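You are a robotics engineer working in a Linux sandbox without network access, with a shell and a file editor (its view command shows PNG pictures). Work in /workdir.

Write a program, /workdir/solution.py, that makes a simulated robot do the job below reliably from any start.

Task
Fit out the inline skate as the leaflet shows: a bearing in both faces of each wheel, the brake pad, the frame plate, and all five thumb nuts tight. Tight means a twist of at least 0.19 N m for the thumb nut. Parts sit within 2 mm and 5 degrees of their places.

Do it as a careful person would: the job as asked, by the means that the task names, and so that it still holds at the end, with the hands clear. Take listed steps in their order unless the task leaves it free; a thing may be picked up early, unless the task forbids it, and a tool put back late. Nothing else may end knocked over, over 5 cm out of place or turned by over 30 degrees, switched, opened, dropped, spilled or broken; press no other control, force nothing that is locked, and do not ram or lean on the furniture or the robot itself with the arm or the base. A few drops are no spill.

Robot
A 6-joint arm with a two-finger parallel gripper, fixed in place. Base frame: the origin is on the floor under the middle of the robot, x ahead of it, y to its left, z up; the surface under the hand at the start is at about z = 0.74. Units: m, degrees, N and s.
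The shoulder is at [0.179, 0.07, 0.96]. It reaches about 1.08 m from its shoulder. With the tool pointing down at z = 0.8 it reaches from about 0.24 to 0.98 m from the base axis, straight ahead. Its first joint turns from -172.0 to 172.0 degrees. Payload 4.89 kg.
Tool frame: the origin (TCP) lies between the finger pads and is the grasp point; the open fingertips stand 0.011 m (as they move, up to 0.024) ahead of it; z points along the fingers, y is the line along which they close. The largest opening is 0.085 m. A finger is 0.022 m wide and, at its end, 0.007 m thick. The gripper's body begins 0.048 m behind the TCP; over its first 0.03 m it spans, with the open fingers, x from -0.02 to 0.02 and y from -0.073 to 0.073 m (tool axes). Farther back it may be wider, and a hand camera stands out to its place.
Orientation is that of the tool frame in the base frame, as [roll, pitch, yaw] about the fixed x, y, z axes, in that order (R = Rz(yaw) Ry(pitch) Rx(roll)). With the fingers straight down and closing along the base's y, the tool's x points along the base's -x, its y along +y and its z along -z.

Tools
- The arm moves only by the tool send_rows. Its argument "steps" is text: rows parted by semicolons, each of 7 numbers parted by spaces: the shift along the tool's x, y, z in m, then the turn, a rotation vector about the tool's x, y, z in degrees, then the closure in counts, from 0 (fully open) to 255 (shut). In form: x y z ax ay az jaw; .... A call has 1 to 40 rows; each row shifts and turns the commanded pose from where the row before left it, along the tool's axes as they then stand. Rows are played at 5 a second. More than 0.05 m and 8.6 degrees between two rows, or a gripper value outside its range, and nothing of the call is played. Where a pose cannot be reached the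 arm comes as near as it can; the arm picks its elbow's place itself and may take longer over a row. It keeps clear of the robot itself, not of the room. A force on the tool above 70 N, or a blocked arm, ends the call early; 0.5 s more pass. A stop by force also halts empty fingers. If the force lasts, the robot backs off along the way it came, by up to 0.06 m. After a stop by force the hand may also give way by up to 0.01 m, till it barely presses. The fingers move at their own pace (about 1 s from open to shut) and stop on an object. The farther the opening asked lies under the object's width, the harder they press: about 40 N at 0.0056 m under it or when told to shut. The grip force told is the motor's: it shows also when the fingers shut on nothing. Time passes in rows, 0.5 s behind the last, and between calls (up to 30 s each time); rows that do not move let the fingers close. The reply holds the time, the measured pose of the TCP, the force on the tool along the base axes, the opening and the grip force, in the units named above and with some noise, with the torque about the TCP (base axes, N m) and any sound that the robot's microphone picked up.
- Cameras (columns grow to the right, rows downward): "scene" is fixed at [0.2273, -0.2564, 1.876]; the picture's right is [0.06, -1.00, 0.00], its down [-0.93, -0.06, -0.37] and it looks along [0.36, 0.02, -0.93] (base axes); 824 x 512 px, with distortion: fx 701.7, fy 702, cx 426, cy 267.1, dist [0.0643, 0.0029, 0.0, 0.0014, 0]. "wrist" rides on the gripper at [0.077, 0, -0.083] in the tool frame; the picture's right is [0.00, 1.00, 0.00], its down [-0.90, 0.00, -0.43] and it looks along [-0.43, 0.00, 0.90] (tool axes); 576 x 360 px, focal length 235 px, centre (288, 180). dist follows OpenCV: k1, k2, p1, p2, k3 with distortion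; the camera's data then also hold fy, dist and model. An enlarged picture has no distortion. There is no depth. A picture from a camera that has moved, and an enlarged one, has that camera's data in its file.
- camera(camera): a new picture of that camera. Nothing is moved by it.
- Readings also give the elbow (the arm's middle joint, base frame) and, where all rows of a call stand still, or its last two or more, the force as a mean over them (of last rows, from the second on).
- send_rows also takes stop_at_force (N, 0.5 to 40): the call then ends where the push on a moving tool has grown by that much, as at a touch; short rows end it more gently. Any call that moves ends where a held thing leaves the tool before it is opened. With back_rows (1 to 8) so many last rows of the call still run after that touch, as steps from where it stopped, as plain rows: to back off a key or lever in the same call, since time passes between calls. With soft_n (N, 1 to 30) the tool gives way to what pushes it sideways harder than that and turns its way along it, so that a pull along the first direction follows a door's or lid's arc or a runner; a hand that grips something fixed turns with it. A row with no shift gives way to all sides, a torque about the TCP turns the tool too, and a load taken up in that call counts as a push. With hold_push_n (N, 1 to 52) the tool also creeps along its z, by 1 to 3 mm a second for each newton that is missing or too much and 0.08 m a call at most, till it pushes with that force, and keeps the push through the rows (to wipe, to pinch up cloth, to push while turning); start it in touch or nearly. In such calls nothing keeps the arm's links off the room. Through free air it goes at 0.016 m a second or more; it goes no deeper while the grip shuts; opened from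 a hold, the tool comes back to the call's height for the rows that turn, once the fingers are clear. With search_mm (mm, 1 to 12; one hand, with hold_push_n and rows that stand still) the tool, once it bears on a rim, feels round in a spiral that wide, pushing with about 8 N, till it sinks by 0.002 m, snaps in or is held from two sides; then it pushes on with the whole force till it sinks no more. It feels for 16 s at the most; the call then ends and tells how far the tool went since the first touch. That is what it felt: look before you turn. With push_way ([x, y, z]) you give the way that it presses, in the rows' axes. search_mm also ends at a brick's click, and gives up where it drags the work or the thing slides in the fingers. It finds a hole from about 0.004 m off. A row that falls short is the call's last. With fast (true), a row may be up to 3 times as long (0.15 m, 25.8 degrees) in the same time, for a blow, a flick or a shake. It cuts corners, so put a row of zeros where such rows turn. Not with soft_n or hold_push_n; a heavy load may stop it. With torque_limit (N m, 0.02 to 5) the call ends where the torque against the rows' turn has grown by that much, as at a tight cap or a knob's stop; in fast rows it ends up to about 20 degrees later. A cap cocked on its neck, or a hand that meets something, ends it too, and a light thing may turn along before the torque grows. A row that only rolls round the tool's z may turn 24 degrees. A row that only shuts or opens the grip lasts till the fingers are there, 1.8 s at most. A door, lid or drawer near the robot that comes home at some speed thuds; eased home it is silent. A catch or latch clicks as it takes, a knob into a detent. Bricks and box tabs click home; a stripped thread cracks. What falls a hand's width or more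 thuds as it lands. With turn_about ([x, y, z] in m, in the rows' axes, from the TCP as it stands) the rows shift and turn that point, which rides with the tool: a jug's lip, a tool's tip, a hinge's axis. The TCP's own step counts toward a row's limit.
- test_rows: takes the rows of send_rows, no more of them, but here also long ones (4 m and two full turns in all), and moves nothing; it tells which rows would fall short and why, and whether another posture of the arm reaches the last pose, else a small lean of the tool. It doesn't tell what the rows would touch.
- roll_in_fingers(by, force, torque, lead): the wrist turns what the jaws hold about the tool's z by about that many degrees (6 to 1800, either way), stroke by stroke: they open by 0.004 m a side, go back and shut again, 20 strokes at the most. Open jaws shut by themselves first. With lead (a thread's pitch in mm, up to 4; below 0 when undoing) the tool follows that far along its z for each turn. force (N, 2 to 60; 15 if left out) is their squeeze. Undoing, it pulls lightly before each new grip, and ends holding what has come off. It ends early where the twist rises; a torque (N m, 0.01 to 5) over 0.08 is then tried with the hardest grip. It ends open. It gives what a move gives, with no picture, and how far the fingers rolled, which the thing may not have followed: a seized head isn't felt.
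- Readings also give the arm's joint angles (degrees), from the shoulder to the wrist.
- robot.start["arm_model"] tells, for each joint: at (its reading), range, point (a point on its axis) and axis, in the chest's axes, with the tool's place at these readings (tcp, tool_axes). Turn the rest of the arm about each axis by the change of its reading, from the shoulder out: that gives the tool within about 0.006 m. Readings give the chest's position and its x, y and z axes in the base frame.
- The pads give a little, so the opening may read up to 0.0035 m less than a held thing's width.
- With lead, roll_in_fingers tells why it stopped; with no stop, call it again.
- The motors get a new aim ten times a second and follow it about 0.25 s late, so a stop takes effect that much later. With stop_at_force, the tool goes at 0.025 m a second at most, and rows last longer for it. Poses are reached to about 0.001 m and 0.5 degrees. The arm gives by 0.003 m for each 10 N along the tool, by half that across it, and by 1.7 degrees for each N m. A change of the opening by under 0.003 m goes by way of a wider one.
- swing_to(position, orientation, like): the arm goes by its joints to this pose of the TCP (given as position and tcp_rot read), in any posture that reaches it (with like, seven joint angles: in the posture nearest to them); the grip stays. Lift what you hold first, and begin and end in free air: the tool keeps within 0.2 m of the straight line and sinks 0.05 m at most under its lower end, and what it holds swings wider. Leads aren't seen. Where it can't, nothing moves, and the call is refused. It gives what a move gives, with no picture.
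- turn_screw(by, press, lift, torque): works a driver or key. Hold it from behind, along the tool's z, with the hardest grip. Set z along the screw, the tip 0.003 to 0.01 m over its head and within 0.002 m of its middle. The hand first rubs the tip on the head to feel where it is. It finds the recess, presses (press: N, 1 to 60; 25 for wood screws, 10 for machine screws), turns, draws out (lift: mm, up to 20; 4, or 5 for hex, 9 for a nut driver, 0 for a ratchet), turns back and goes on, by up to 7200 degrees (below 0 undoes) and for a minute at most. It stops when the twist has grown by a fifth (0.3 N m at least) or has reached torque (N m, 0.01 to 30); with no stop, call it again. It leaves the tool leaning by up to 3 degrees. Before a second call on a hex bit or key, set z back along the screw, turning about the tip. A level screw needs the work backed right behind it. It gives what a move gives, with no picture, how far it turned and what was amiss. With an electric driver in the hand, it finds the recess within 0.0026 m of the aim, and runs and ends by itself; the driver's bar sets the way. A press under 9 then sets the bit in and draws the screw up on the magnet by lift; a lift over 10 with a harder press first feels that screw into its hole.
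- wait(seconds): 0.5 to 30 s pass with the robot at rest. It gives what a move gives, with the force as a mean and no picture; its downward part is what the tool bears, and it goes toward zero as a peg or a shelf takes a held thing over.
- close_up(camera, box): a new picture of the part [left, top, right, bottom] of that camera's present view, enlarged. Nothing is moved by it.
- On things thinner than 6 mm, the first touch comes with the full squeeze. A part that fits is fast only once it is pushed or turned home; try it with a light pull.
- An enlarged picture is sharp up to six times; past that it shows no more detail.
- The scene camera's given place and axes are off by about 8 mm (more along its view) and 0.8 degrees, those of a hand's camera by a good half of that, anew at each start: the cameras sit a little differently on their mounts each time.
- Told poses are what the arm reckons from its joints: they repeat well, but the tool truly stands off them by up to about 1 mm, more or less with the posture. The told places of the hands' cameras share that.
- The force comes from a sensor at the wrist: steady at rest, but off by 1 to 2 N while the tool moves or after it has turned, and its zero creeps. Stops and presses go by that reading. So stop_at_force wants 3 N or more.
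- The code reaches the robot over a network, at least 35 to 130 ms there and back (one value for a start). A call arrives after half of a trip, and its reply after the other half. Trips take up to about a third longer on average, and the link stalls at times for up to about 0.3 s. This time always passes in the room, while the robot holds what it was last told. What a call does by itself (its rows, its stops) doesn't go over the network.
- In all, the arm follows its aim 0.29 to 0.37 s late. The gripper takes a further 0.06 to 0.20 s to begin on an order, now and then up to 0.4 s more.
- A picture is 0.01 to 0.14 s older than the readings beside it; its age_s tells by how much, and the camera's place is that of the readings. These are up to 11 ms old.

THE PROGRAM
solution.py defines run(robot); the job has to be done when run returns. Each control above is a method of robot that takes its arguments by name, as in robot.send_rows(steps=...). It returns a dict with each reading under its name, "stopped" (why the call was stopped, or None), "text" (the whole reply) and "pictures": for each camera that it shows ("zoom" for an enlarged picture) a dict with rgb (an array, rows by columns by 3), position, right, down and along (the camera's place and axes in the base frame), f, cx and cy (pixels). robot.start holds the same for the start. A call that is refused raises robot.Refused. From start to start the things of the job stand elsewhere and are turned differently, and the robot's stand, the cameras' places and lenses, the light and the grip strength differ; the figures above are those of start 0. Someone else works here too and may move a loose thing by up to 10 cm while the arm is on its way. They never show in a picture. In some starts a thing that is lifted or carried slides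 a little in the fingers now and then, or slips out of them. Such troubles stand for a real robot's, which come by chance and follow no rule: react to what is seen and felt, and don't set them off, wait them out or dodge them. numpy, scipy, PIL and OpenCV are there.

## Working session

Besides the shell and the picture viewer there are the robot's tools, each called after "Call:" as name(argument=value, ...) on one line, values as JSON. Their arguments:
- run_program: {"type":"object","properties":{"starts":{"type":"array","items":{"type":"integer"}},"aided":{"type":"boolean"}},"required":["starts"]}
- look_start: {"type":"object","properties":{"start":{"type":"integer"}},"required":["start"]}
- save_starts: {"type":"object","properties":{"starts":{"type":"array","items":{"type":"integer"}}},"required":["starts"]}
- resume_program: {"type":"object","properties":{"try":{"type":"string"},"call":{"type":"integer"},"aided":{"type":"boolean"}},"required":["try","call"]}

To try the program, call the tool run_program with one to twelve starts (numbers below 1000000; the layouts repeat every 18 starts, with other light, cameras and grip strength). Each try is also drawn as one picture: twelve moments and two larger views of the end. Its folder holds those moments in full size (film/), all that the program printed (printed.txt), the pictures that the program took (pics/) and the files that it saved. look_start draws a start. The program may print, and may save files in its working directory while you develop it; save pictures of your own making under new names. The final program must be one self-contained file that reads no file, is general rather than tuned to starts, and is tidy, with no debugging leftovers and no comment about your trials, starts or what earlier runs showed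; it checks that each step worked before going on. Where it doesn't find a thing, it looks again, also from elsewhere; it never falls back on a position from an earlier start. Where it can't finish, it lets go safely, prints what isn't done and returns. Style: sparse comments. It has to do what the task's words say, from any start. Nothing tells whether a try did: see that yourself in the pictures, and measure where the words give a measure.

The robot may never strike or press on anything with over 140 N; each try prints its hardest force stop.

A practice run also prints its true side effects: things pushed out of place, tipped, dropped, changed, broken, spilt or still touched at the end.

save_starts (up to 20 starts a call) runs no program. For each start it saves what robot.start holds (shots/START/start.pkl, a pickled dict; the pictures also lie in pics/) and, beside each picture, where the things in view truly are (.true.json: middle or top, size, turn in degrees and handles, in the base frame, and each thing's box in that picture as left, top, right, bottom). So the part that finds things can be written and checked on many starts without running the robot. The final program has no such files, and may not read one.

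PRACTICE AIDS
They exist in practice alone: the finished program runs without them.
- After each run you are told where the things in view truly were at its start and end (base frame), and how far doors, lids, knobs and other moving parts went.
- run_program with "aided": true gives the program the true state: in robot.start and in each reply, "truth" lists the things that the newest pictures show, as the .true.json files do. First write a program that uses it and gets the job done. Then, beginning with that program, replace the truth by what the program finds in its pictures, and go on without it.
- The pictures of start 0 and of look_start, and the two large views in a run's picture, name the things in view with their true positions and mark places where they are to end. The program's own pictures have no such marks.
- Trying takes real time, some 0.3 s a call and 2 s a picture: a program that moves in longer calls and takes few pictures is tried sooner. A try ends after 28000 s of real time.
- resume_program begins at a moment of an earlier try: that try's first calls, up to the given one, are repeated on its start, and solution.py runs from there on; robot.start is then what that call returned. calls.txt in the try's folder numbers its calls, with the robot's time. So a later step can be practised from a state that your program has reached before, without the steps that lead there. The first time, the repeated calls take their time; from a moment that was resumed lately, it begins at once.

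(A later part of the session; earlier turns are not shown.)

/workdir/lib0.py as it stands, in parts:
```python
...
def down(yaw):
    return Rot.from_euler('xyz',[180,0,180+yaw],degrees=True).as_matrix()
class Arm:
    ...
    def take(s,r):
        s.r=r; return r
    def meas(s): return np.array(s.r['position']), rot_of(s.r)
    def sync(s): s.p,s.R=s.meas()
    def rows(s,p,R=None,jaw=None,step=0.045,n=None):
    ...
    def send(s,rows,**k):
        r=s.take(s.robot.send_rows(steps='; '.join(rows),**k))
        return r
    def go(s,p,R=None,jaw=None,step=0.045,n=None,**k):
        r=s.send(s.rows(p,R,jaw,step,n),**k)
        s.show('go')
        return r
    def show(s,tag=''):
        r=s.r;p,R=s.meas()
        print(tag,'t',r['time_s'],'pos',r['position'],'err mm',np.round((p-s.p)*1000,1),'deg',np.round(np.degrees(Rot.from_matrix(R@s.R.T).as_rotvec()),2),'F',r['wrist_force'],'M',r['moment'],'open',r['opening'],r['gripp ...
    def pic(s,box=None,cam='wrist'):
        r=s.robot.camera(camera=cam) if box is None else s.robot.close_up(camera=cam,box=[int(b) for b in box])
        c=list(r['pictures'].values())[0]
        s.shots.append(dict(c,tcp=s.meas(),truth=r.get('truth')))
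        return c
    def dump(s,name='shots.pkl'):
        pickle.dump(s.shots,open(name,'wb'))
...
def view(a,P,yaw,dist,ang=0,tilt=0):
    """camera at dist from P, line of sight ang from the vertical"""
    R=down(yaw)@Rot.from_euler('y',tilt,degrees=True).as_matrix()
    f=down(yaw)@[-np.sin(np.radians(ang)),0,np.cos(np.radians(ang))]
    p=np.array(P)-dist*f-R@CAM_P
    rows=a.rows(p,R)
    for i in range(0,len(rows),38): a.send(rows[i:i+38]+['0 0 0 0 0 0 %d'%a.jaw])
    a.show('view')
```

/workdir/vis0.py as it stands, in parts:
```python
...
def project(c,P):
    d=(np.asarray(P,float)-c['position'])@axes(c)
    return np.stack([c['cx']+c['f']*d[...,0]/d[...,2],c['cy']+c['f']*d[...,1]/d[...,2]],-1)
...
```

View /workdir/view/a.png

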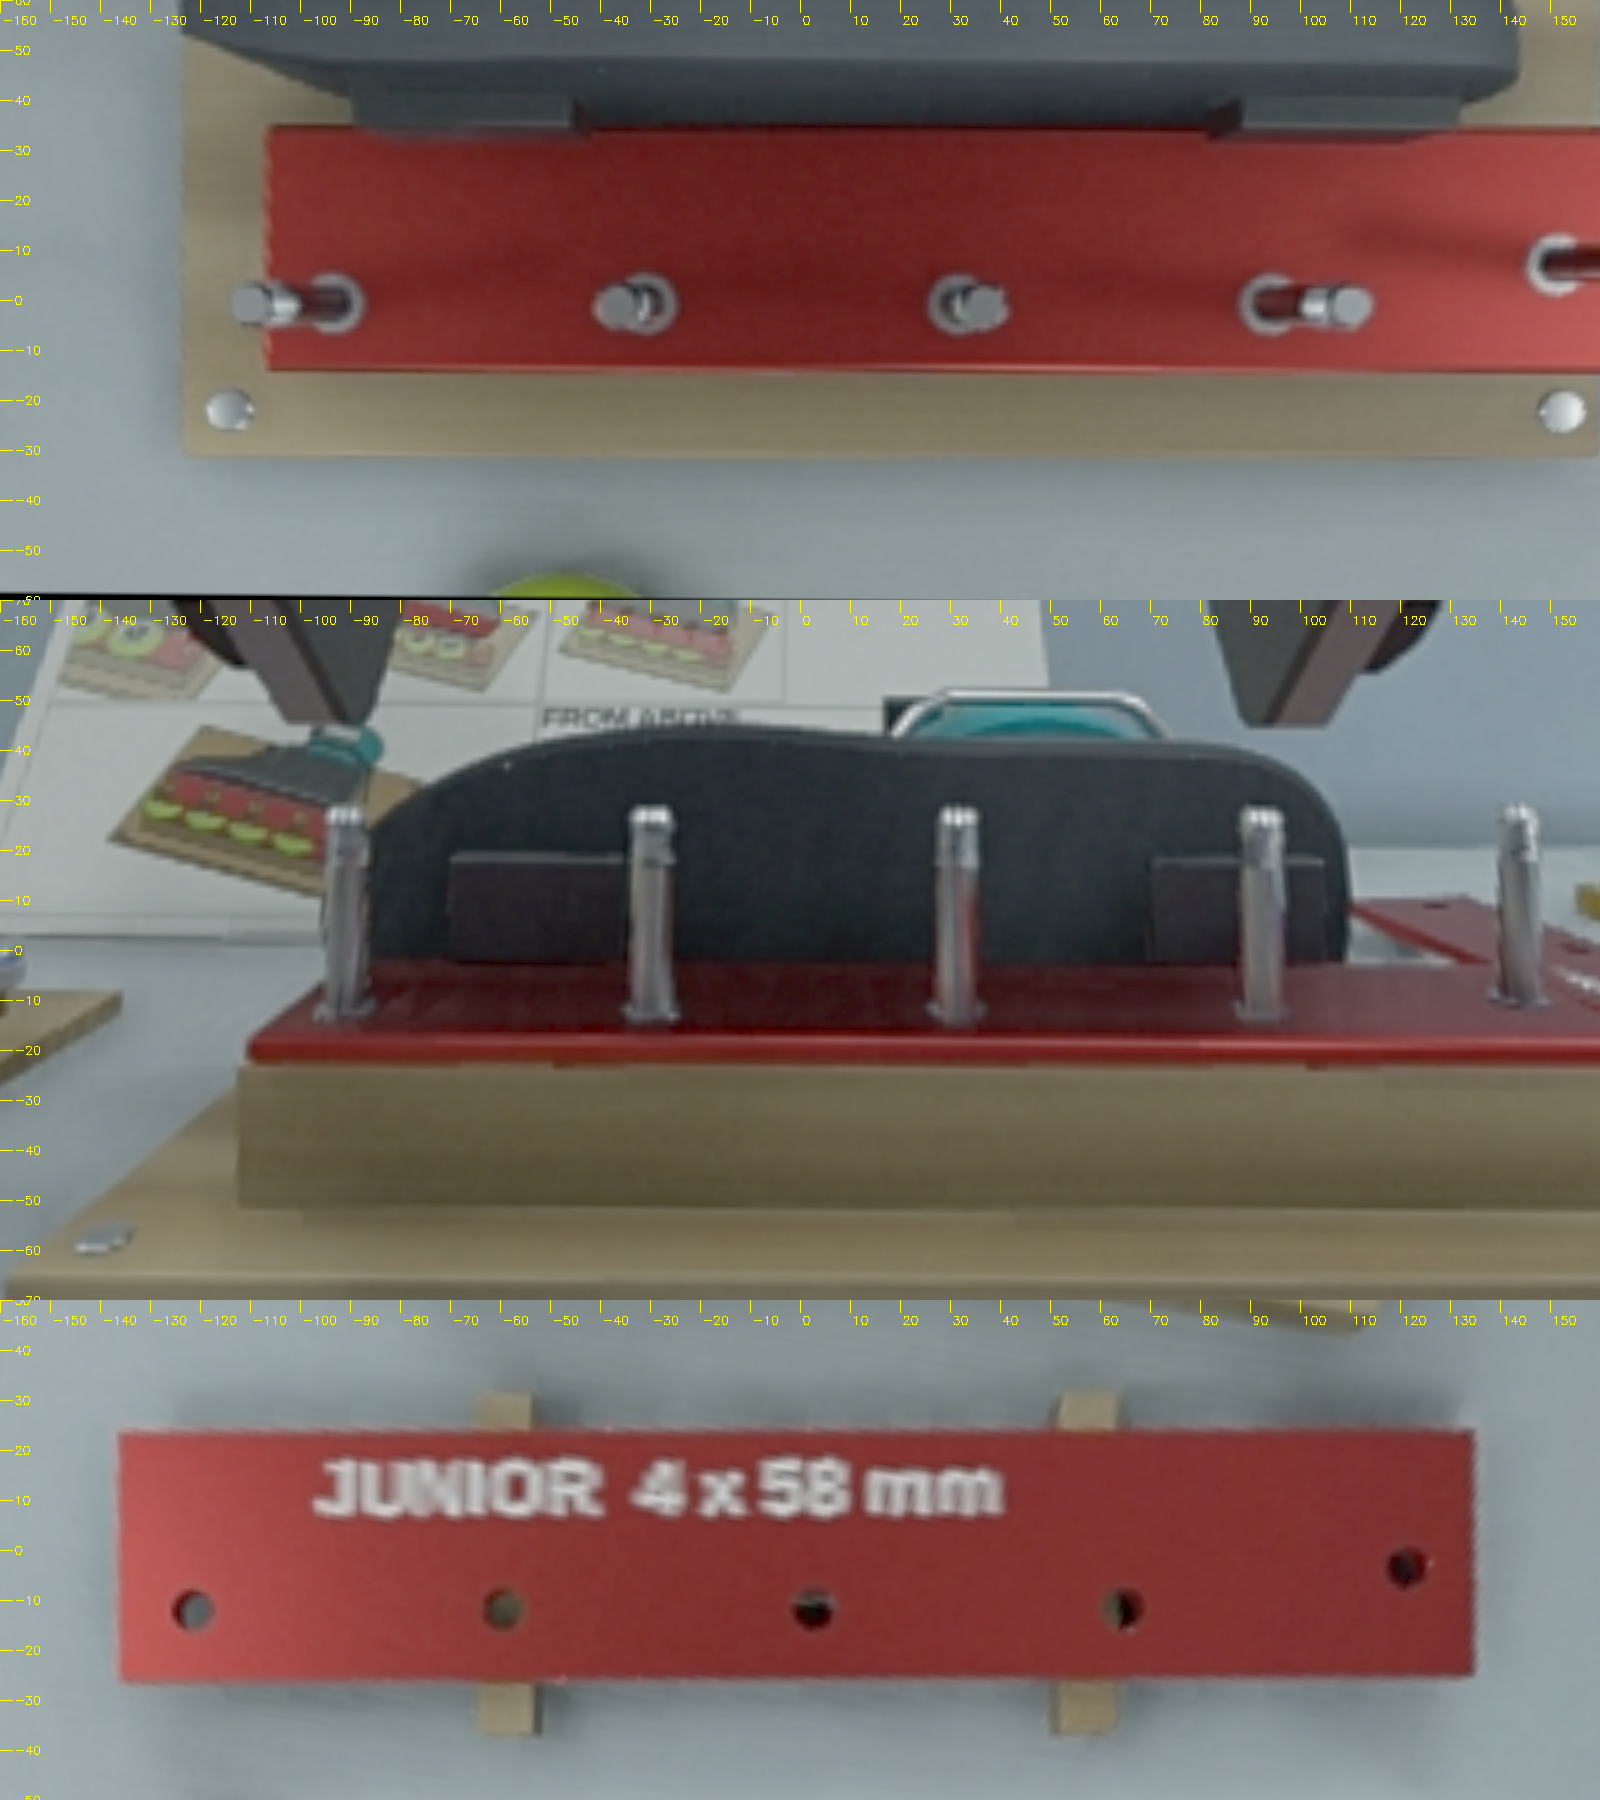

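```bash
cd /workdir; cat > body.py <<'E'
def run(robot):
    a=Arm(robot)
    def rep(tag):
        c=robot.close_up(camera='wrist',box=[280,170,296,180])['pictures']['zoom']
        p,R=a.meas()
        print(tag,'cam-tcp',np.round((c['position']-p-R@[.077,0,-.0825])*1000,2),'cam-cmd',np.round((c['position']-a.p-a.R@[.077,0,-.0825])*1000,2))
    for P,yaw in [([0.62,0.1,0.9],0),([0.7,0.1,0.9],0),([0.7,0.1,0.85],0),([0.62,0.1,0.85],90),([0.62,0.1,0.9],90),([0.621,0.1,0.9],90),([0.622,0.1,0.9],90),([0.621,0.1,0.9],90),([0.6205,0.1005,0.9],90),([0.6205,0.1005,0.899],90)]:
        a.go(P,down(yaw)); rep('a')
        a.take(robot.wait(seconds=0.5)); a.show('  w'); rep('b')
        a.take(robot.wait(seconds=2)); a.show('  w')
    for j in [0,30,60,90,120,150,180,200,220,240,255,128,0]:
        a.go(a.p,None,j,n=1); print('jaw',j)
        if j in (0,180,255): a.pic()
    a.dump()
E
cat lib0.py body.py > solution.py
cat > t3.py <<'E'
from vis0 import *
from PIL import Image
S=pickle.load(open('S14.pkl','rb'))
def grid(c,k=2,g=0.55):
    im=(255*(c['rgb']/255.)**g).astype(np.uint8)
    im=cv2.resize(im,None,fx=k,fy=k,interpolation=cv2.INTER_CUBIC)
    return im
Image.fromarray(np.vstack([grid(S[21],2),grid(S[24],2)])).save('view/a.png')
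E
python3 t3.py
```

```text
(no output)
```

Call:
run_program(starts=[14])

```text
start 14: the program ran to its end; ended at 64 s after 67 calls; force stops 0; side effects: none; picture: runs/006_start14/film.png
truly, at the start (base frame, m): ball bearing middle [0.587, 0.166, 0.76], turned -90.0 degrees; ball bearing middle [0.587, 0.11, 0.76], turned -90.0 degrees; ball bearing middle [0.643, 0.166, 0.76], turned -90.0 degrees; ball bearing middle [0.643, 0.11, 0.76], turned -90.0 degrees; ball bearing middle [0.699, 0.166, 0.76], turned -90.0 degrees; ball bearing middle [0.699, 0.11, 0.76], turned -90.0 degrees; ball bearing middle [0.755, 0.166, 0.76], turned -90.0 degrees; ball bearing middle [0.755, 0.11, 0.76], turned -90.0 degrees; skate wheel middle [0.555, 0.279, 0.751], turned -31.0 degrees; skate wheel middle [0.72, 0.3, 0.751], turned 47.0 degrees; skate wheel middle [0.56, -0.076, 0.751], turned 169.0 degrees; skate wheel middle [0.856, 0.307, 0.751], turned 64.0 degrees; brake pad middle [0.617, -0.476, 0.751], turned 28.0 degrees; outer frame plate middle [0.728, -0.377, 0.755], turned 8.0 degrees; thumb nut middle [0.779, -0.583, 0.747], turned 36.0 degrees; thumb nut middle [0.568, -0.614, 0.747], turned -104.0 degrees
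truly, at the end (base frame, m): ball bearing middle [0.587, 0.166, 0.76], turned -90.0 degrees; ball bearing middle [0.587, 0.11, 0.76], turned -90.0 degrees; ball bearing middle [0.643, 0.166, 0.76], turned -90.0 degrees; ball bearing middle [0.643, 0.11, 0.76], turned -90.0 degrees; ball bearing middle [0.699, 0.166, 0.76], turned -90.0 degrees; ball bearing middle [0.699, 0.11, 0.76], turned -90.0 degrees; ball bearing middle [0.755, 0.166, 0.76], turned -90.0 degrees; ball bearing middle [0.755, 0.11, 0.76], turned -90.0 degrees; skate wheel middle [0.555, 0.279, 0.751], turned -31.0 degrees; skate wheel middle [0.72, 0.3, 0.751], turned 47.0 degrees; skate wheel middle [0.56, -0.076, 0.751], turned 169.0 degrees; skate wheel middle [0.856, 0.307, 0.751], turned 64.0 degrees; brake pad middle [0.617, -0.476, 0.751], turned 28.0 degrees; outer frame plate middle [0.728, -0.377, 0.755], turned 8.0 degrees; thumb nut middle [0.779, -0.583, 0.747], turned 36.0 degrees; thumb nut middle [0.568, -0.614, 0.747], turned -104.0 degrees
 0.1 stop None pics []
a cam-tcp [-0.4 -0.3 -0.8] cam-cmd [-0.1 -0.6 -0.2]
  w t 46.9 pos [0.6208, 0.1002, 0.8996] err mm [ 0.3 -0.3  0.6] deg [0. 0. 0.] F [0.3, -2.8, 2.0] M [0.48, 0.02, 0.12] open 0.0853 0.1 stop None pics []
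b cam-tcp [-0.4 -0.3 -0.7] cam-cmd [-0.1 -0.6 -0.1]
  w t 49.5 pos [0.6208, 0.1002, 0.8996] err mm [ 0.3 -0.3  0.6] deg [0. 0. 0.] F [0.3, -2.7, 1.8] M [0.46, 0.03, 0.11] open 0.0853 0.1 stop None pics []
go t 50.3 pos [0.6208, 0.1002, 0.8996] err mm [ 0.3 -0.3  0.6] deg [0. 0. 0.] F [0.1, -2.7, 2.0] M [0.46, 0.0, 0.12] open 0.0853 0.1 stop None pics []
jaw 0
go t 51.6 pos [0.6208, 0.1002, 0.8996] err mm [ 0.3 -0.3  0.6] deg [0. 0. 0.] F [0.1, -2.5, 1.8] M [0.45, 0.01, 0.11] open 0.0751 0.1 stop None pics []
jaw 30
go t 52.9 pos [0.6208, 0.1002, 0.8996] err mm [ 0.3 -0.3  0.6] deg [0. 0. 0.] F [0.1, -2.6, 2.0] M [0.44, 0.0, 0.11] open 0.0653 0.0 stop None pics []
jaw 60
go t 53.9 pos [0.6208, 0.1002, 0.8996] err mm [ 0.3 -0.3  0.6] deg [0. 0. 0.] F [0.2, -2.7, 1.8] M [0.46, 0.03, 0.12] open 0.0551 0.0 stop None pics []
jaw 90
go t 54.9 pos [0.6208, 0.1002, 0.8996] err mm [ 0.3 -0.3  0.6] deg [0. 0. 0.] F [0.2, -2.7, 1.9] M [0.46, 0.01, 0.13] open 0.0452 0.1 stop None pics []
jaw 120
go t 56.0 pos [0.6208, 0.1002, 0.8996] err mm [ 0.3 -0.3  0.6] deg [0. 0. 0.] F [0.2, -2.9, 1.9] M [0.49, 0.01, 0.12] open 0.0354 0.0 stop None pics []
jaw 150
go t 57.0 pos [0.6208, 0.1002, 0.8996] err mm [ 0.3 -0.3  0.6] deg [0. 0. 0.] F [0.2, -2.7, 1.8] M [0.46, 0.01, 0.12] open 0.0252 0.0 stop None pics []
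jaw 180
go t 58.1 pos [0.6208, 0.1002, 0.8996] err mm [ 0.3 -0.3  0.6] deg [0. 0. 0.] F [0.3, -2.6, 1.8] M [0.45, 0.02, 0.12] open 0.0184 0.0 stop None pics []
jaw 200
go t 59.1 pos [0.6208, 0.1002, 0.8996] err mm [ 0.3 -0.3  0.6] deg [0. 0. 0.] F [0.3, -2.7, 1.9] M [0.47, 0.02, 0.12] open 0.0112 0.1 stop None pics []
jaw 220
go t 60.1 pos [0.6208, 0.1002, 0.8996] err mm [ 0.3 -0.3  0.6] deg [0. 0. 0.] F [0.1, -2.6, 1.8] M [0.45, 0.0, 0.12] open 0.0048 0.0 stop None pics []
jaw 240
go t 61.2 pos [0.6208, 0.1002, 0.8996] err mm [ 0.3 -0.3  0.6] deg [0. 0. 0.] F [0.2, -2.6, 1.7] M [0.45, 0.0, 0.11] open 0.0 26.3 stop None pics []
jaw 255
go t 62.6 pos [0.6208, 0.1002, 0.8996] err mm [ 0.3 -0.3  0.6] deg [0. 0. 0.] F [0.0, -2.6, 1.8] M [0.45, -0.02, 0.11] open 0.0428 0.0 stop None pics []
jaw 128
go t 64.1 pos [0.6208, 0.1002, 0.8996] err mm [ 0.3 -0.3  0.6] deg [0. 0. 0.] F [0.3, -2.7, 1.9] M [0.45, 0.03, 0.1] open 0.0853 0.1 stop None pics []
jaw 0
```

View /workdir/view/a.png

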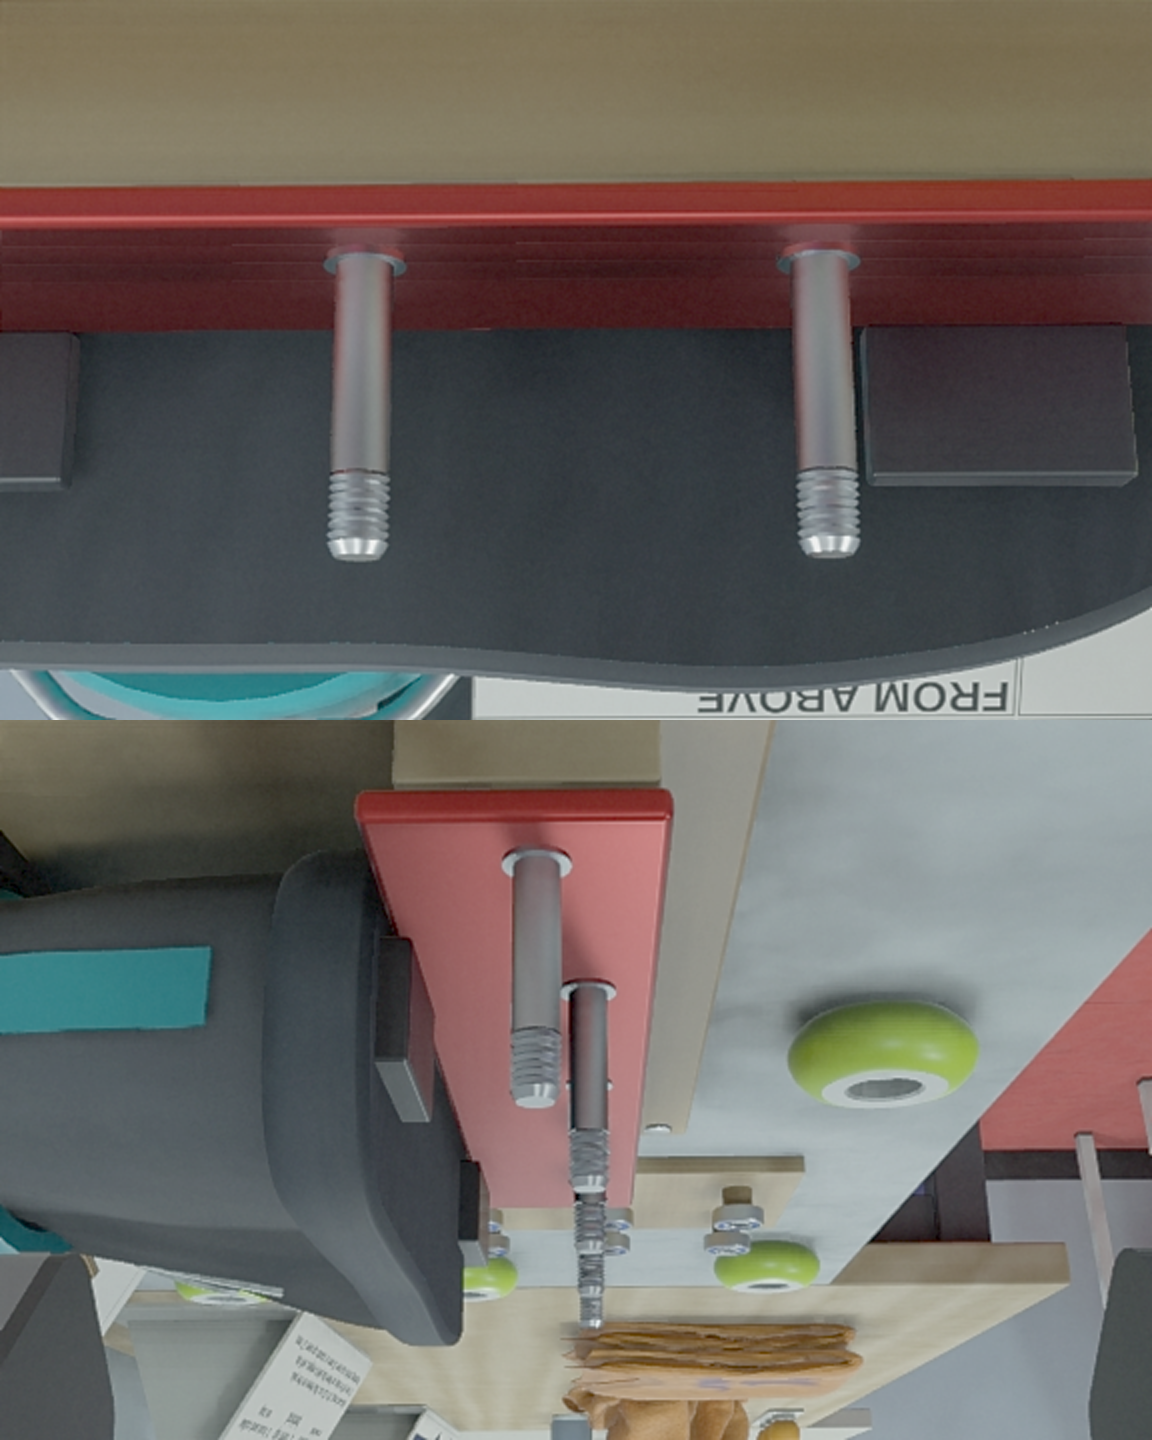

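```bash
cd /workdir; cat runs/006_start14/printed.txt | cut -c1-150 | sed 's/M \[.*open/open/'
```

```text
go t 2.5 pos [0.6193, 0.1008, 0.9004] err mm [-0.7  0.8  0.4] deg [-0.2  0.2  0. ] F [-0.1, -1.0, -0.2] open 0.0853 0.1 stop None
a cam-tcp [-0.49 -0.49 -0.67] cam-cmd [-0.9  0.6  0. ]
  w t 3.5 pos [0.62, 0.1, 0.9001] err mm [0.  0.  0.1] deg [-0.   0.1  0.1] F [-0.3, -1.0, -0.2] open 0.0853 0.0 stop None pics [
b cam-tcp [-0.24 -0.47 -0.53] cam-cmd [-0.1 -0.6 -0.3]
  w t 6.2 pos [0.62, 0.1, 0.9001] err mm [0.  0.  0.1] deg [-0.   0.1  0.1] F [0.0, -0.6, -0.5] open 0.0853 0.0 stop None pics []
go t 7.2 pos [0.7004, 0.0998, 0.8998] err mm [ 0.4 -0.2 -0.2] deg [-0.   0.3  0.1] F [0.0, -0.5, -0.2] open 0.0853 0.2 stop None
a cam-tcp [-0.73 -0.07 -0.6 ] cam-cmd [ 0.1 -0.4 -0.4]
  w t 8.3 pos [0.6998, 0.1, 0.9] err mm [-0.2  0.   0. ] deg [-0.   0.1  0.1] F [0.2, -0.1, -0.1] open 0.0853 0.0 stop None pics 
b cam-tcp [-0.54 -0.47 -0.53] cam-cmd [-0.6 -0.6 -0.4]
  w t 10.9 pos [0.6998, 0.1, 0.9] err mm [-0.2  0.   0. ] deg [-0.   0.1  0.1] F [-0.2, -0.5, 0.0] open 0.0853 0.1 stop None pi
go t 11.9 pos [0.6999, 0.0999, 0.85] err mm [-0.1 -0.1  0. ] deg [-0.   0.1  0.1] F [-0.4, -0.2, -0.2] open 0.0853 0.1 stop Non
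a cam-tcp [-0.34 -0.27 -0.43] cam-cmd [-0.3 -0.5 -0.3]
  w t 13.0 pos [0.6998, 0.0999, 0.8501] err mm [-0.2 -0.1  0.1] deg [-0.   0.1  0.1] F [-0.1, 0.0, -0.3] open 0.0853 0.1 stop 
b cam-tcp [-0.44 -0.27 -0.33] cam-cmd [-0.5 -0.5 -0.1]
  w t 15.6 pos [0.6998, 0.0999, 0.8501] err mm [-0.2 -0.1  0.1] deg [-0.   0.1  0.1] F [-0.1, -0.2, -0.3] open 0.0853 0.0 stop N
go t 18.4 pos [0.6197, 0.0993, 0.8497] err mm [-0.3 -0.7 -0.3] deg [ 0.1 -0.1  0.1] F [0.3, -2.2, 1.5] open 0.0853 0.1 stop None 
a cam-tcp [-0.49 -0.46 -0.17] cam-cmd [-0.8 -1.3 -0.6]
  w t 19.5 pos [0.6197, 0.0993, 0.8496] err mm [-0.3 -0.7 -0.4] deg [0. 0. 0.] F [0.3, -2.1, 1.8] open 0.0853 0.1 stop None pics 
b cam-tcp [-0.6 -0.5 -0.3] cam-cmd [-0.9 -1.2 -0.7]
  w t 22.1 pos [0.6197, 0.0993, 0.8496] err mm [-0.3 -0.7 -0.4] deg [0. 0. 0.] F [0.3, -2.2, 1.7] open 0.0853 0.0 stop None pics 
go t 23.2 pos [0.6199, 0.0991, 0.9008] err mm [-0.1 -0.9  0.8] deg [ 0.  -0.1  0. ] F [-0.3, -2.4, 1.1] open 0.0853 0.1 stop Non
a cam-tcp [-0.86 -0.1  -0.5 ] cam-cmd [-1.1 -1.   0.3]
  w t 24.3 pos [0.6199, 0.0991, 0.9004] err mm [-0.1 -0.9  0.4] deg [0. 0. 0.] F [-0.5, -2.4, 1.3] open 0.0853 0.1 stop None pic
b cam-tcp [-0.9 -0.1 -0.4] cam-cmd [-1. -1.  0.]
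  w t 26.9 pos [0.6199, 0.0991, 0.9004] err mm [-0.1 -0.9  0.4] deg [0. 0. 0.] F [-0.6, -2.7, 1.3] open 0.0853 0.1 stop None pic
go t 27.7 pos [0.6208, 0.0991, 0.9005] err mm [-0.2 -0.9  0.5] deg [0. 0. 0.] F [0.1, -2.6, 1.5] open 0.0853 0.0 stop None pics 
a cam-tcp [-0.7 -0.2 -0.5] cam-cmd [-0.9 -1.1  0. ]
  w t 28.8 pos [0.6208, 0.0991, 0.9006] err mm [-0.2 -0.9  0.6] deg [0. 0. 0.] F [0.0, -2.4, 1.6] open 0.0853 0.0 stop None pics 
b cam-tcp [-0.7 -0.2 -0.6] cam-cmd [-0.9 -1.1  0. ]
  w t 31.4 pos [0.6207, 0.0991, 0.9006] err mm [-0.3 -0.9  0.6] deg [0. 0. 0.] F [-0.3, -2.3, 1.6] open 0.0853 0.0 stop None pics
go t 32.2 pos [0.6218, 0.0993, 0.9007] err mm [-0.2 -0.7  0.7] deg [0. 0. 0.] F [0.5, -2.1, 2.2] open 0.0853 0.1 stop None pics [
a cam-tcp [-0.7 -0.6 -0.6] cam-cmd [-0.9 -1.3  0.1]
  w t 33.3 pos [0.6218, 0.0993, 0.9008] err mm [-0.2 -0.7  0.8] deg [0. 0. 0.] F [0.3, -2.1, 2.0] open 0.0853 0.0 stop None pics 
b cam-tcp [-0.7 -0.6 -0.7] cam-cmd [-0.9 -1.3  0.1]
  w t 35.9 pos [0.6218, 0.0993, 0.9007] err mm [-0.2 -0.7  0.7] deg [0. 0. 0.] F [0.4, -2.4, 2.0] open 0.0853 0.0 stop None pics 
go t 36.7 pos [0.6207, 0.0991, 0.9006] err mm [-0.3 -0.9  0.6] deg [ 0.1 -0.   0. ] F [-0.1, -2.3, 1.7] open 0.0853 0.0 stop None
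a cam-tcp [-0.6  -0.06 -0.57] cam-cmd [-0.9 -1.1 -0.1]
  w t 37.8 pos [0.6207, 0.0991, 0.9005] err mm [-0.3 -0.9  0.5] deg [ 0.1 -0.   0. ] F [0.1, -2.2, 1.6] open 0.0853 0.0 stop None
b cam-tcp [-0.5  -0.06 -0.57] cam-cmd [-0.8 -1.1 -0.2]
  w t 40.4 pos [0.6207, 0.0991, 0.9005] err mm [-0.3 -0.9  0.5] deg [0. 0. 0.] F [0.0, -2.2, 1.4] open 0.0853 0.1 stop None pics [
go t 41.3 pos [0.6209, 0.1004, 0.9006] err mm [ 0.4 -0.1  0.6] deg [0. 0. 0.] F [-0.1, -2.5, 2.1] open 0.0853 0.1 stop None pics
a cam-tcp [-0.7 -0.4 -0.6] cam-cmd [-0.3 -0.5  0. ]
  w t 42.4 pos [0.6209, 0.1003, 0.9006] err mm [ 0.4 -0.2  0.6] deg [0. 0. 0.] F [-0.1, -2.7, 2.0] open 0.0853 0.0 stop None pic
b cam-tcp [-0.7 -0.4 -0.6] cam-cmd [-0.3 -0.6  0. ]
  w t 45.0 pos [0.6209, 0.1003, 0.9006] err mm [ 0.4 -0.2  0.6] deg [0. 0. 0.] F [0.1, -2.6, 2.1] open 0.0853 0.1 stop None pics
go t 45.8 pos [0.6208, 0.1002, 0.8996] err mm [ 0.3 -0.3  0.6] deg [0. 0. 0.] F [0.2, -2.6, 1.7] open 0.0853 0.1 stop None pics [
a cam-tcp [-0.4 -0.3 -0.8] cam-cmd [-0.1 -0.6 -0.2]
  w t 46.9 pos [0.6208, 0.1002, 0.8996] err mm [ 0.3 -0.3  0.6] deg [0. 0. 0.] F [0.3, -2.8, 2.0] open 0.0853 0.1 stop None pics 
b cam-tcp [-0.4 -0.3 -0.7] cam-cmd [-0.1 -0.6 -0.1]
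  w t 49.5 pos [0.6208, 0.1002, 0.8996] err mm [ 0.3 -0.3  0.6] deg [0. 0. 0.] F [0.3, -2.7, 1.8] open 0.0853 0.1 stop None pics 
go t 50.3 pos [0.6208, 0.1002, 0.8996] err mm [ 0.3 -0.3  0.6] deg [0. 0. 0.] F [0.1, -2.7, 2.0] open 0.0853 0.1 stop None pics []
jaw 0
go t 51.6 pos [0.6208, 0.1002, 0.8996] err mm [ 0.3 -0.3  0.6] deg [0. 0. 0.] F [0.1, -2.5, 1.8] open 0.0751 0.1 stop None pics [
jaw 30
go t 52.9 pos [0.6208, 0.1002, 0.8996] err mm [ 0.3 -0.3  0.6] deg [0. 0. 0.] F [0.1, -2.6, 2.0] open 0.0653 0.0 stop None pics []
jaw 60
go t 53.9 pos [0.6208, 0.1002, 0.8996] err mm [ 0.3 -0.3  0.6] deg [0. 0. 0.] F [0.2, -2.7, 1.8] open 0.0551 0.0 stop None pics [
jaw 90
go t 54.9 pos [0.6208, 0.1002, 0.8996] err mm [ 0.3 -0.3  0.6] deg [0. 0. 0.] F [0.2, -2.7, 1.9] open 0.0452 0.1 stop None pics [
jaw 120
go t 56.0 pos [0.6208, 0.1002, 0.8996] err mm [ 0.3 -0.3  0.6] deg [0. 0. 0.] F [0.2, -2.9, 1.9] open 0.0354 0.0 stop None pics [
jaw 150
go t 57.0 pos [0.6208, 0.1002, 0.8996] err mm [ 0.3 -0.3  0.6] deg [0. 0. 0.] F [0.2, -2.7, 1.8] open 0.0252 0.0 stop None pics [
jaw 180
go t 58.1 pos [0.6208, 0.1002, 0.8996] err mm [ 0.3 -0.3  0.6] deg [0. 0. 0.] F [0.3, -2.6, 1.8] open 0.0184 0.0 stop None pics [
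jaw 200
go t 59.1 pos [0.6208, 0.1002, 0.8996] err mm [ 0.3 -0.3  0.6] deg [0. 0. 0.] F [0.3, -2.7, 1.9] open 0.0112 0.1 stop None pics [
jaw 220
go t 60.1 pos [0.6208, 0.1002, 0.8996] err mm [ 0.3 -0.3  0.6] deg [0. 0. 0.] F [0.1, -2.6, 1.8] open 0.0048 0.0 stop None pics []
jaw 240
go t 61.2 pos [0.6208, 0.1002, 0.8996] err mm [ 0.3 -0.3  0.6] deg [0. 0. 0.] F [0.2, -2.6, 1.7] open 0.0 26.3 stop None pics []
jaw 255
go t 62.6 pos [0.6208, 0.1002, 0.8996] err mm [ 0.3 -0.3  0.6] deg [0. 0. 0.] F [0.0, -2.6, 1.8] open 0.0428 0.0 stop None pics 
jaw 128
go t 64.1 pos [0.6208, 0.1002, 0.8996] err mm [ 0.3 -0.3  0.6] deg [0. 0. 0.] F [0.3, -2.7, 1.9] open 0.0853 0.1 stop None pics []
jaw 0
```

```bash
cd /workdir; cat > body.py <<'E'
def run(robot):
    a=Arm(robot)
    np.set_printoptions(precision=2,suppress=True,linewidth=200)
    def rep(tag):
        c=robot.close_up(camera='wrist',box=[280,170,296,180])['pictures']['zoom']
        p,R=a.meas()
        print(tag,'cmd',(a.p-P0)*1000,'tcp-cmd',(p-a.p)*1000,'cam-cmd',np.round((c['position']-a.p-a.R@[.077,0,-.0825])*1000,2),a.r['joint angles'])
    Z=lambda n:['0 0 0 0 0 0 %d'%a.jaw]*n
    P0=np.array([0.6,0.2,0.85])
    a.send(a.rows(P0,down(0))+Z(2));rep('')
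    for d in [(0,.5,0),(0,.5,0),(0,.5,0),(0,-.5,0),(0,-.5,0),(0,-.5,0),(0,-.5,0),(.5,0,0),(.5,0,0),(.5,0,0),(-.5,0,0),(-.5,0,0),(-.5,0,0),(-.5,0,0),(0,0,-10),(0,0,10),(0,10,0),(0,-10,0),(10,0,0),(-10,0,0),(0,0,0),(0,0,0)]:
        a.send(a.rows(a.p+np.array(d)*.001)+Z(2));rep('')
    for j in [255,190,80,0]:
        a.go([0.5+0.03,0.2,0.775],None,j)
        r=a.go(a.p+[0,0,-0.035],step=0.003,stop_at_force=4); print(r['text'].split('joint angles')[0])
        r=a.take(robot.wait(seconds=0.5)); a.show('w')
        a.sync(); a.R=down(0)
        a.go(a.p+[0,0,0.0005]);a.go(a.p+[0,0,0.0005]);a.go(a.p+[0,0,-0.002]);a.go(a.p+[0,0,-0.001]);a.go(a.p+[0,0,-0.001]);
        a.go(a.p+[0,0,0.01])
E
cat lib0.py body.py > solution.py
```

```text
(no output)
```

Call:
run_program(starts=[14])

```text
start 14: the program ran to its end; ended at 70 s after 82 calls; force stops 0; side effects: none; picture: runs/007_start14/film.png
truly, at the start (base frame, m): ball bearing middle [0.587, 0.166, 0.76], turned -90.0 degrees; ball bearing middle [0.587, 0.11, 0.76], turned -90.0 degrees; ball bearing middle [0.643, 0.166, 0.76], turned -90.0 degrees; ball bearing middle [0.643, 0.11, 0.76], turned -90.0 degrees; ball bearing middle [0.699, 0.166, 0.76], turned -90.0 degrees; ball bearing middle [0.699, 0.11, 0.76], turned -90.0 degrees; ball bearing middle [0.755, 0.166, 0.76], turned -90.0 degrees; ball bearing middle [0.755, 0.11, 0.76], turned -90.0 degrees; skate wheel middle [0.555, 0.279, 0.751], turned -31.0 degrees; skate wheel middle [0.72, 0.3, 0.751], turned 47.0 degrees; skate wheel middle [0.56, -0.076, 0.751], turned 169.0 degrees; skate wheel middle [0.856, 0.307, 0.751], turned 64.0 degrees; brake pad middle [0.617, -0.476, 0.751], turned 28.0 degrees; outer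 frame plate middle [0.728, -0.377, 0.755], turned 8.0 degrees; thumb nut middle [0.779, -0.583, 0.747], turned 36.0 degrees; thumb nut middle [0.568, -0.614, 0.747], turned -104.0 degrees
truly, at the end (base frame, m): ball bearing middle [0.587, 0.166, 0.76], turned -90.0 degrees; ball bearing middle [0.587, 0.11, 0.76], turned -90.0 degrees; ball bearing middle [0.643, 0.166, 0.76], turned -90.0 degrees; ball bearing middle [0.643, 0.11, 0.76], turned -90.0 degrees; ball bearing middle [0.699, 0.166, 0.76], turned -90.0 degrees; ball bearing middle [0.699, 0.11, 0.76], turned -90.0 degrees; ball bearing middle [0.755, 0.166, 0.76], turned -90.0 degrees; ball bearing middle [0.755, 0.11, 0.76], turned -90.0 degrees; skate wheel middle [0.555, 0.279, 0.751], turned -31.0 degrees; skate wheel middle [0.72, 0.3, 0.751], turned 47.0 degrees; skate wheel middle [0.56, -0.076, 0.751], turned 169.0 degrees; skate wheel middle [0.856, 0.307, 0.751], turned 64.0 degrees; brake pad middle [0.617, -0.476, 0.751], turned 28.0 degrees; outer frame plate middle [0.728, -0.377, 0.755], turned 8.0 degrees; thumb nut middle [0.779, -0.583, 0.747], turned 36.0 degrees; thumb nut middle [0.568, -0.614, 0.747], turned -104.0 degrees
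 open 0.0588 0.0 stop None pics []
go t 56.0 pos [0.5299, 0.2, 0.7596] err mm [0.2 0.1 0.2] deg [0.  0.2 0. ] F [0.6, 0.0, 0.3] M [0.0, 0.08, 0.0] open 0.0588 0.1 stop None pics []
go t 56.9 pos [0.53, 0.2001, 0.7585] err mm [0.3 0.2 1.1] deg [0.  0.2 0. ] F [0.1, 0.1, 2.9] M [-0.02, 0.06, 0.03] open 0.0588 0.1 stop None pics []
go t 57.7 pos [0.5299, 0.2001, 0.7584] err mm [0.2 0.2 2. ] deg [ 0.   0.1 -0. ] F [-0.4, 0.1, 5.4] M [-0.05, 0.09, 0.01] open 0.0592 0.4 stop None pics []
go t 58.6 pos [0.5299, 0.2001, 0.7584] err mm [0.2 0.2 3. ] deg [ 0.   0.1 -0. ] F [-1.0, -0.1, 8.0] M [-0.03, 0.11, 0.0] open 0.0592 1.3 stop None pics []
go t 59.4 pos [0.5296, 0.2, 0.7648] err mm [-0.1  0.1 -0.6] deg [0.  0.2 0. ] F [0.6, 0.1, 0.1] M [-0.02, 0.07, -0.01] open 0.0588 0.0 stop None pics []
go t 60.9 pos [0.5296, 0.2, 0.7753] err mm [-0.4  0.   0.3] deg [0.  0.2 0. ] F [0.0, 0.1, 0.3] M [-0.01, 0.0, -0.02] open 0.0847 0.1 stop None pics []
go t 63.5 pos [0.5297, 0.2001, 0.7503] err mm [-0.3  0.1 10.3] deg [0.  0.2 0. ] F [-0.1, 0.1, 1.4] M [-0.01, 0.02, 0.02] open 0.0853 0.3 stop stopped in row 11: the force on the tool changed by as much as was asked; the commanded pose now lies on the row's line, as far along as the tool got pics []
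time_s: 63.5
position: [0.5297, 0.2001, 0.7503]
tcp_rot: [180.0, -0.2, 180.0]
wrist_force: [-0.1, 0.1, 1.4]
moment: [-0.01, 0.02, 0.02]
opening: 0.0853
gripper_force: 0.3

w t 64.6 pos [0.5297, 0.2001, 0.7503] err mm [-0.3  0.1 10.3] deg [0.  0.2 0. ] F [0.3, 0.0, 1.0] M [0.0, 0.04, 0.03] open 0.0853 0.2 stop None pics []
go t 65.4 pos [0.5297, 0.2001, 0.7503] err mm [ 0.   0.  -0.5] deg [0.  0.2 0. ] F [0.2, -0.1, 1.1] M [0.02, 0.03, 0.04] open 0.0853 0.3 stop None pics []
go t 66.3 pos [0.5301, 0.2001, 0.7513] err mm [0.4 0.  0. ] deg [0.  0.2 0. ] F [0.8, 0.3, 0.1] M [-0.04, 0.1, 0.03] open 0.0847 0.0 stop None pics []
go t 67.1 pos [0.5299, 0.2001, 0.7503] err mm [0.2 0.  1. ] deg [ 0.   0.1 -0. ] F [0.2, 0.9, 2.8] M [-0.13, 0.08, 0.03] open 0.0853 0.6 stop None pics []
go t 67.9 pos [0.5299, 0.2001, 0.7501] err mm [0.2 0.  1.8] deg [ 0.   0.1 -0. ] F [-0.4, 0.7, 5.5] M [-0.14, 0.1, 0.01] open 0.0857 1.7 stop None pics []
go t 68.8 pos [0.5299, 0.2001, 0.7501] err mm [0.2 0.  2.8] deg [ 0.   0.1 -0. ] F [-1.1, 0.4, 8.9] M [-0.12, 0.13, 0.02] open 0.0857 1.2 stop None pics []
go t 69.6 pos [0.5297, 0.2003, 0.7569] err mm [ 0.   0.2 -0.4] deg [0.  0.2 0. ] F [0.9, -0.1, -0.5] M [0.0, 0.12, 0.02] open 0.0847 0.0 stop None pics []
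```

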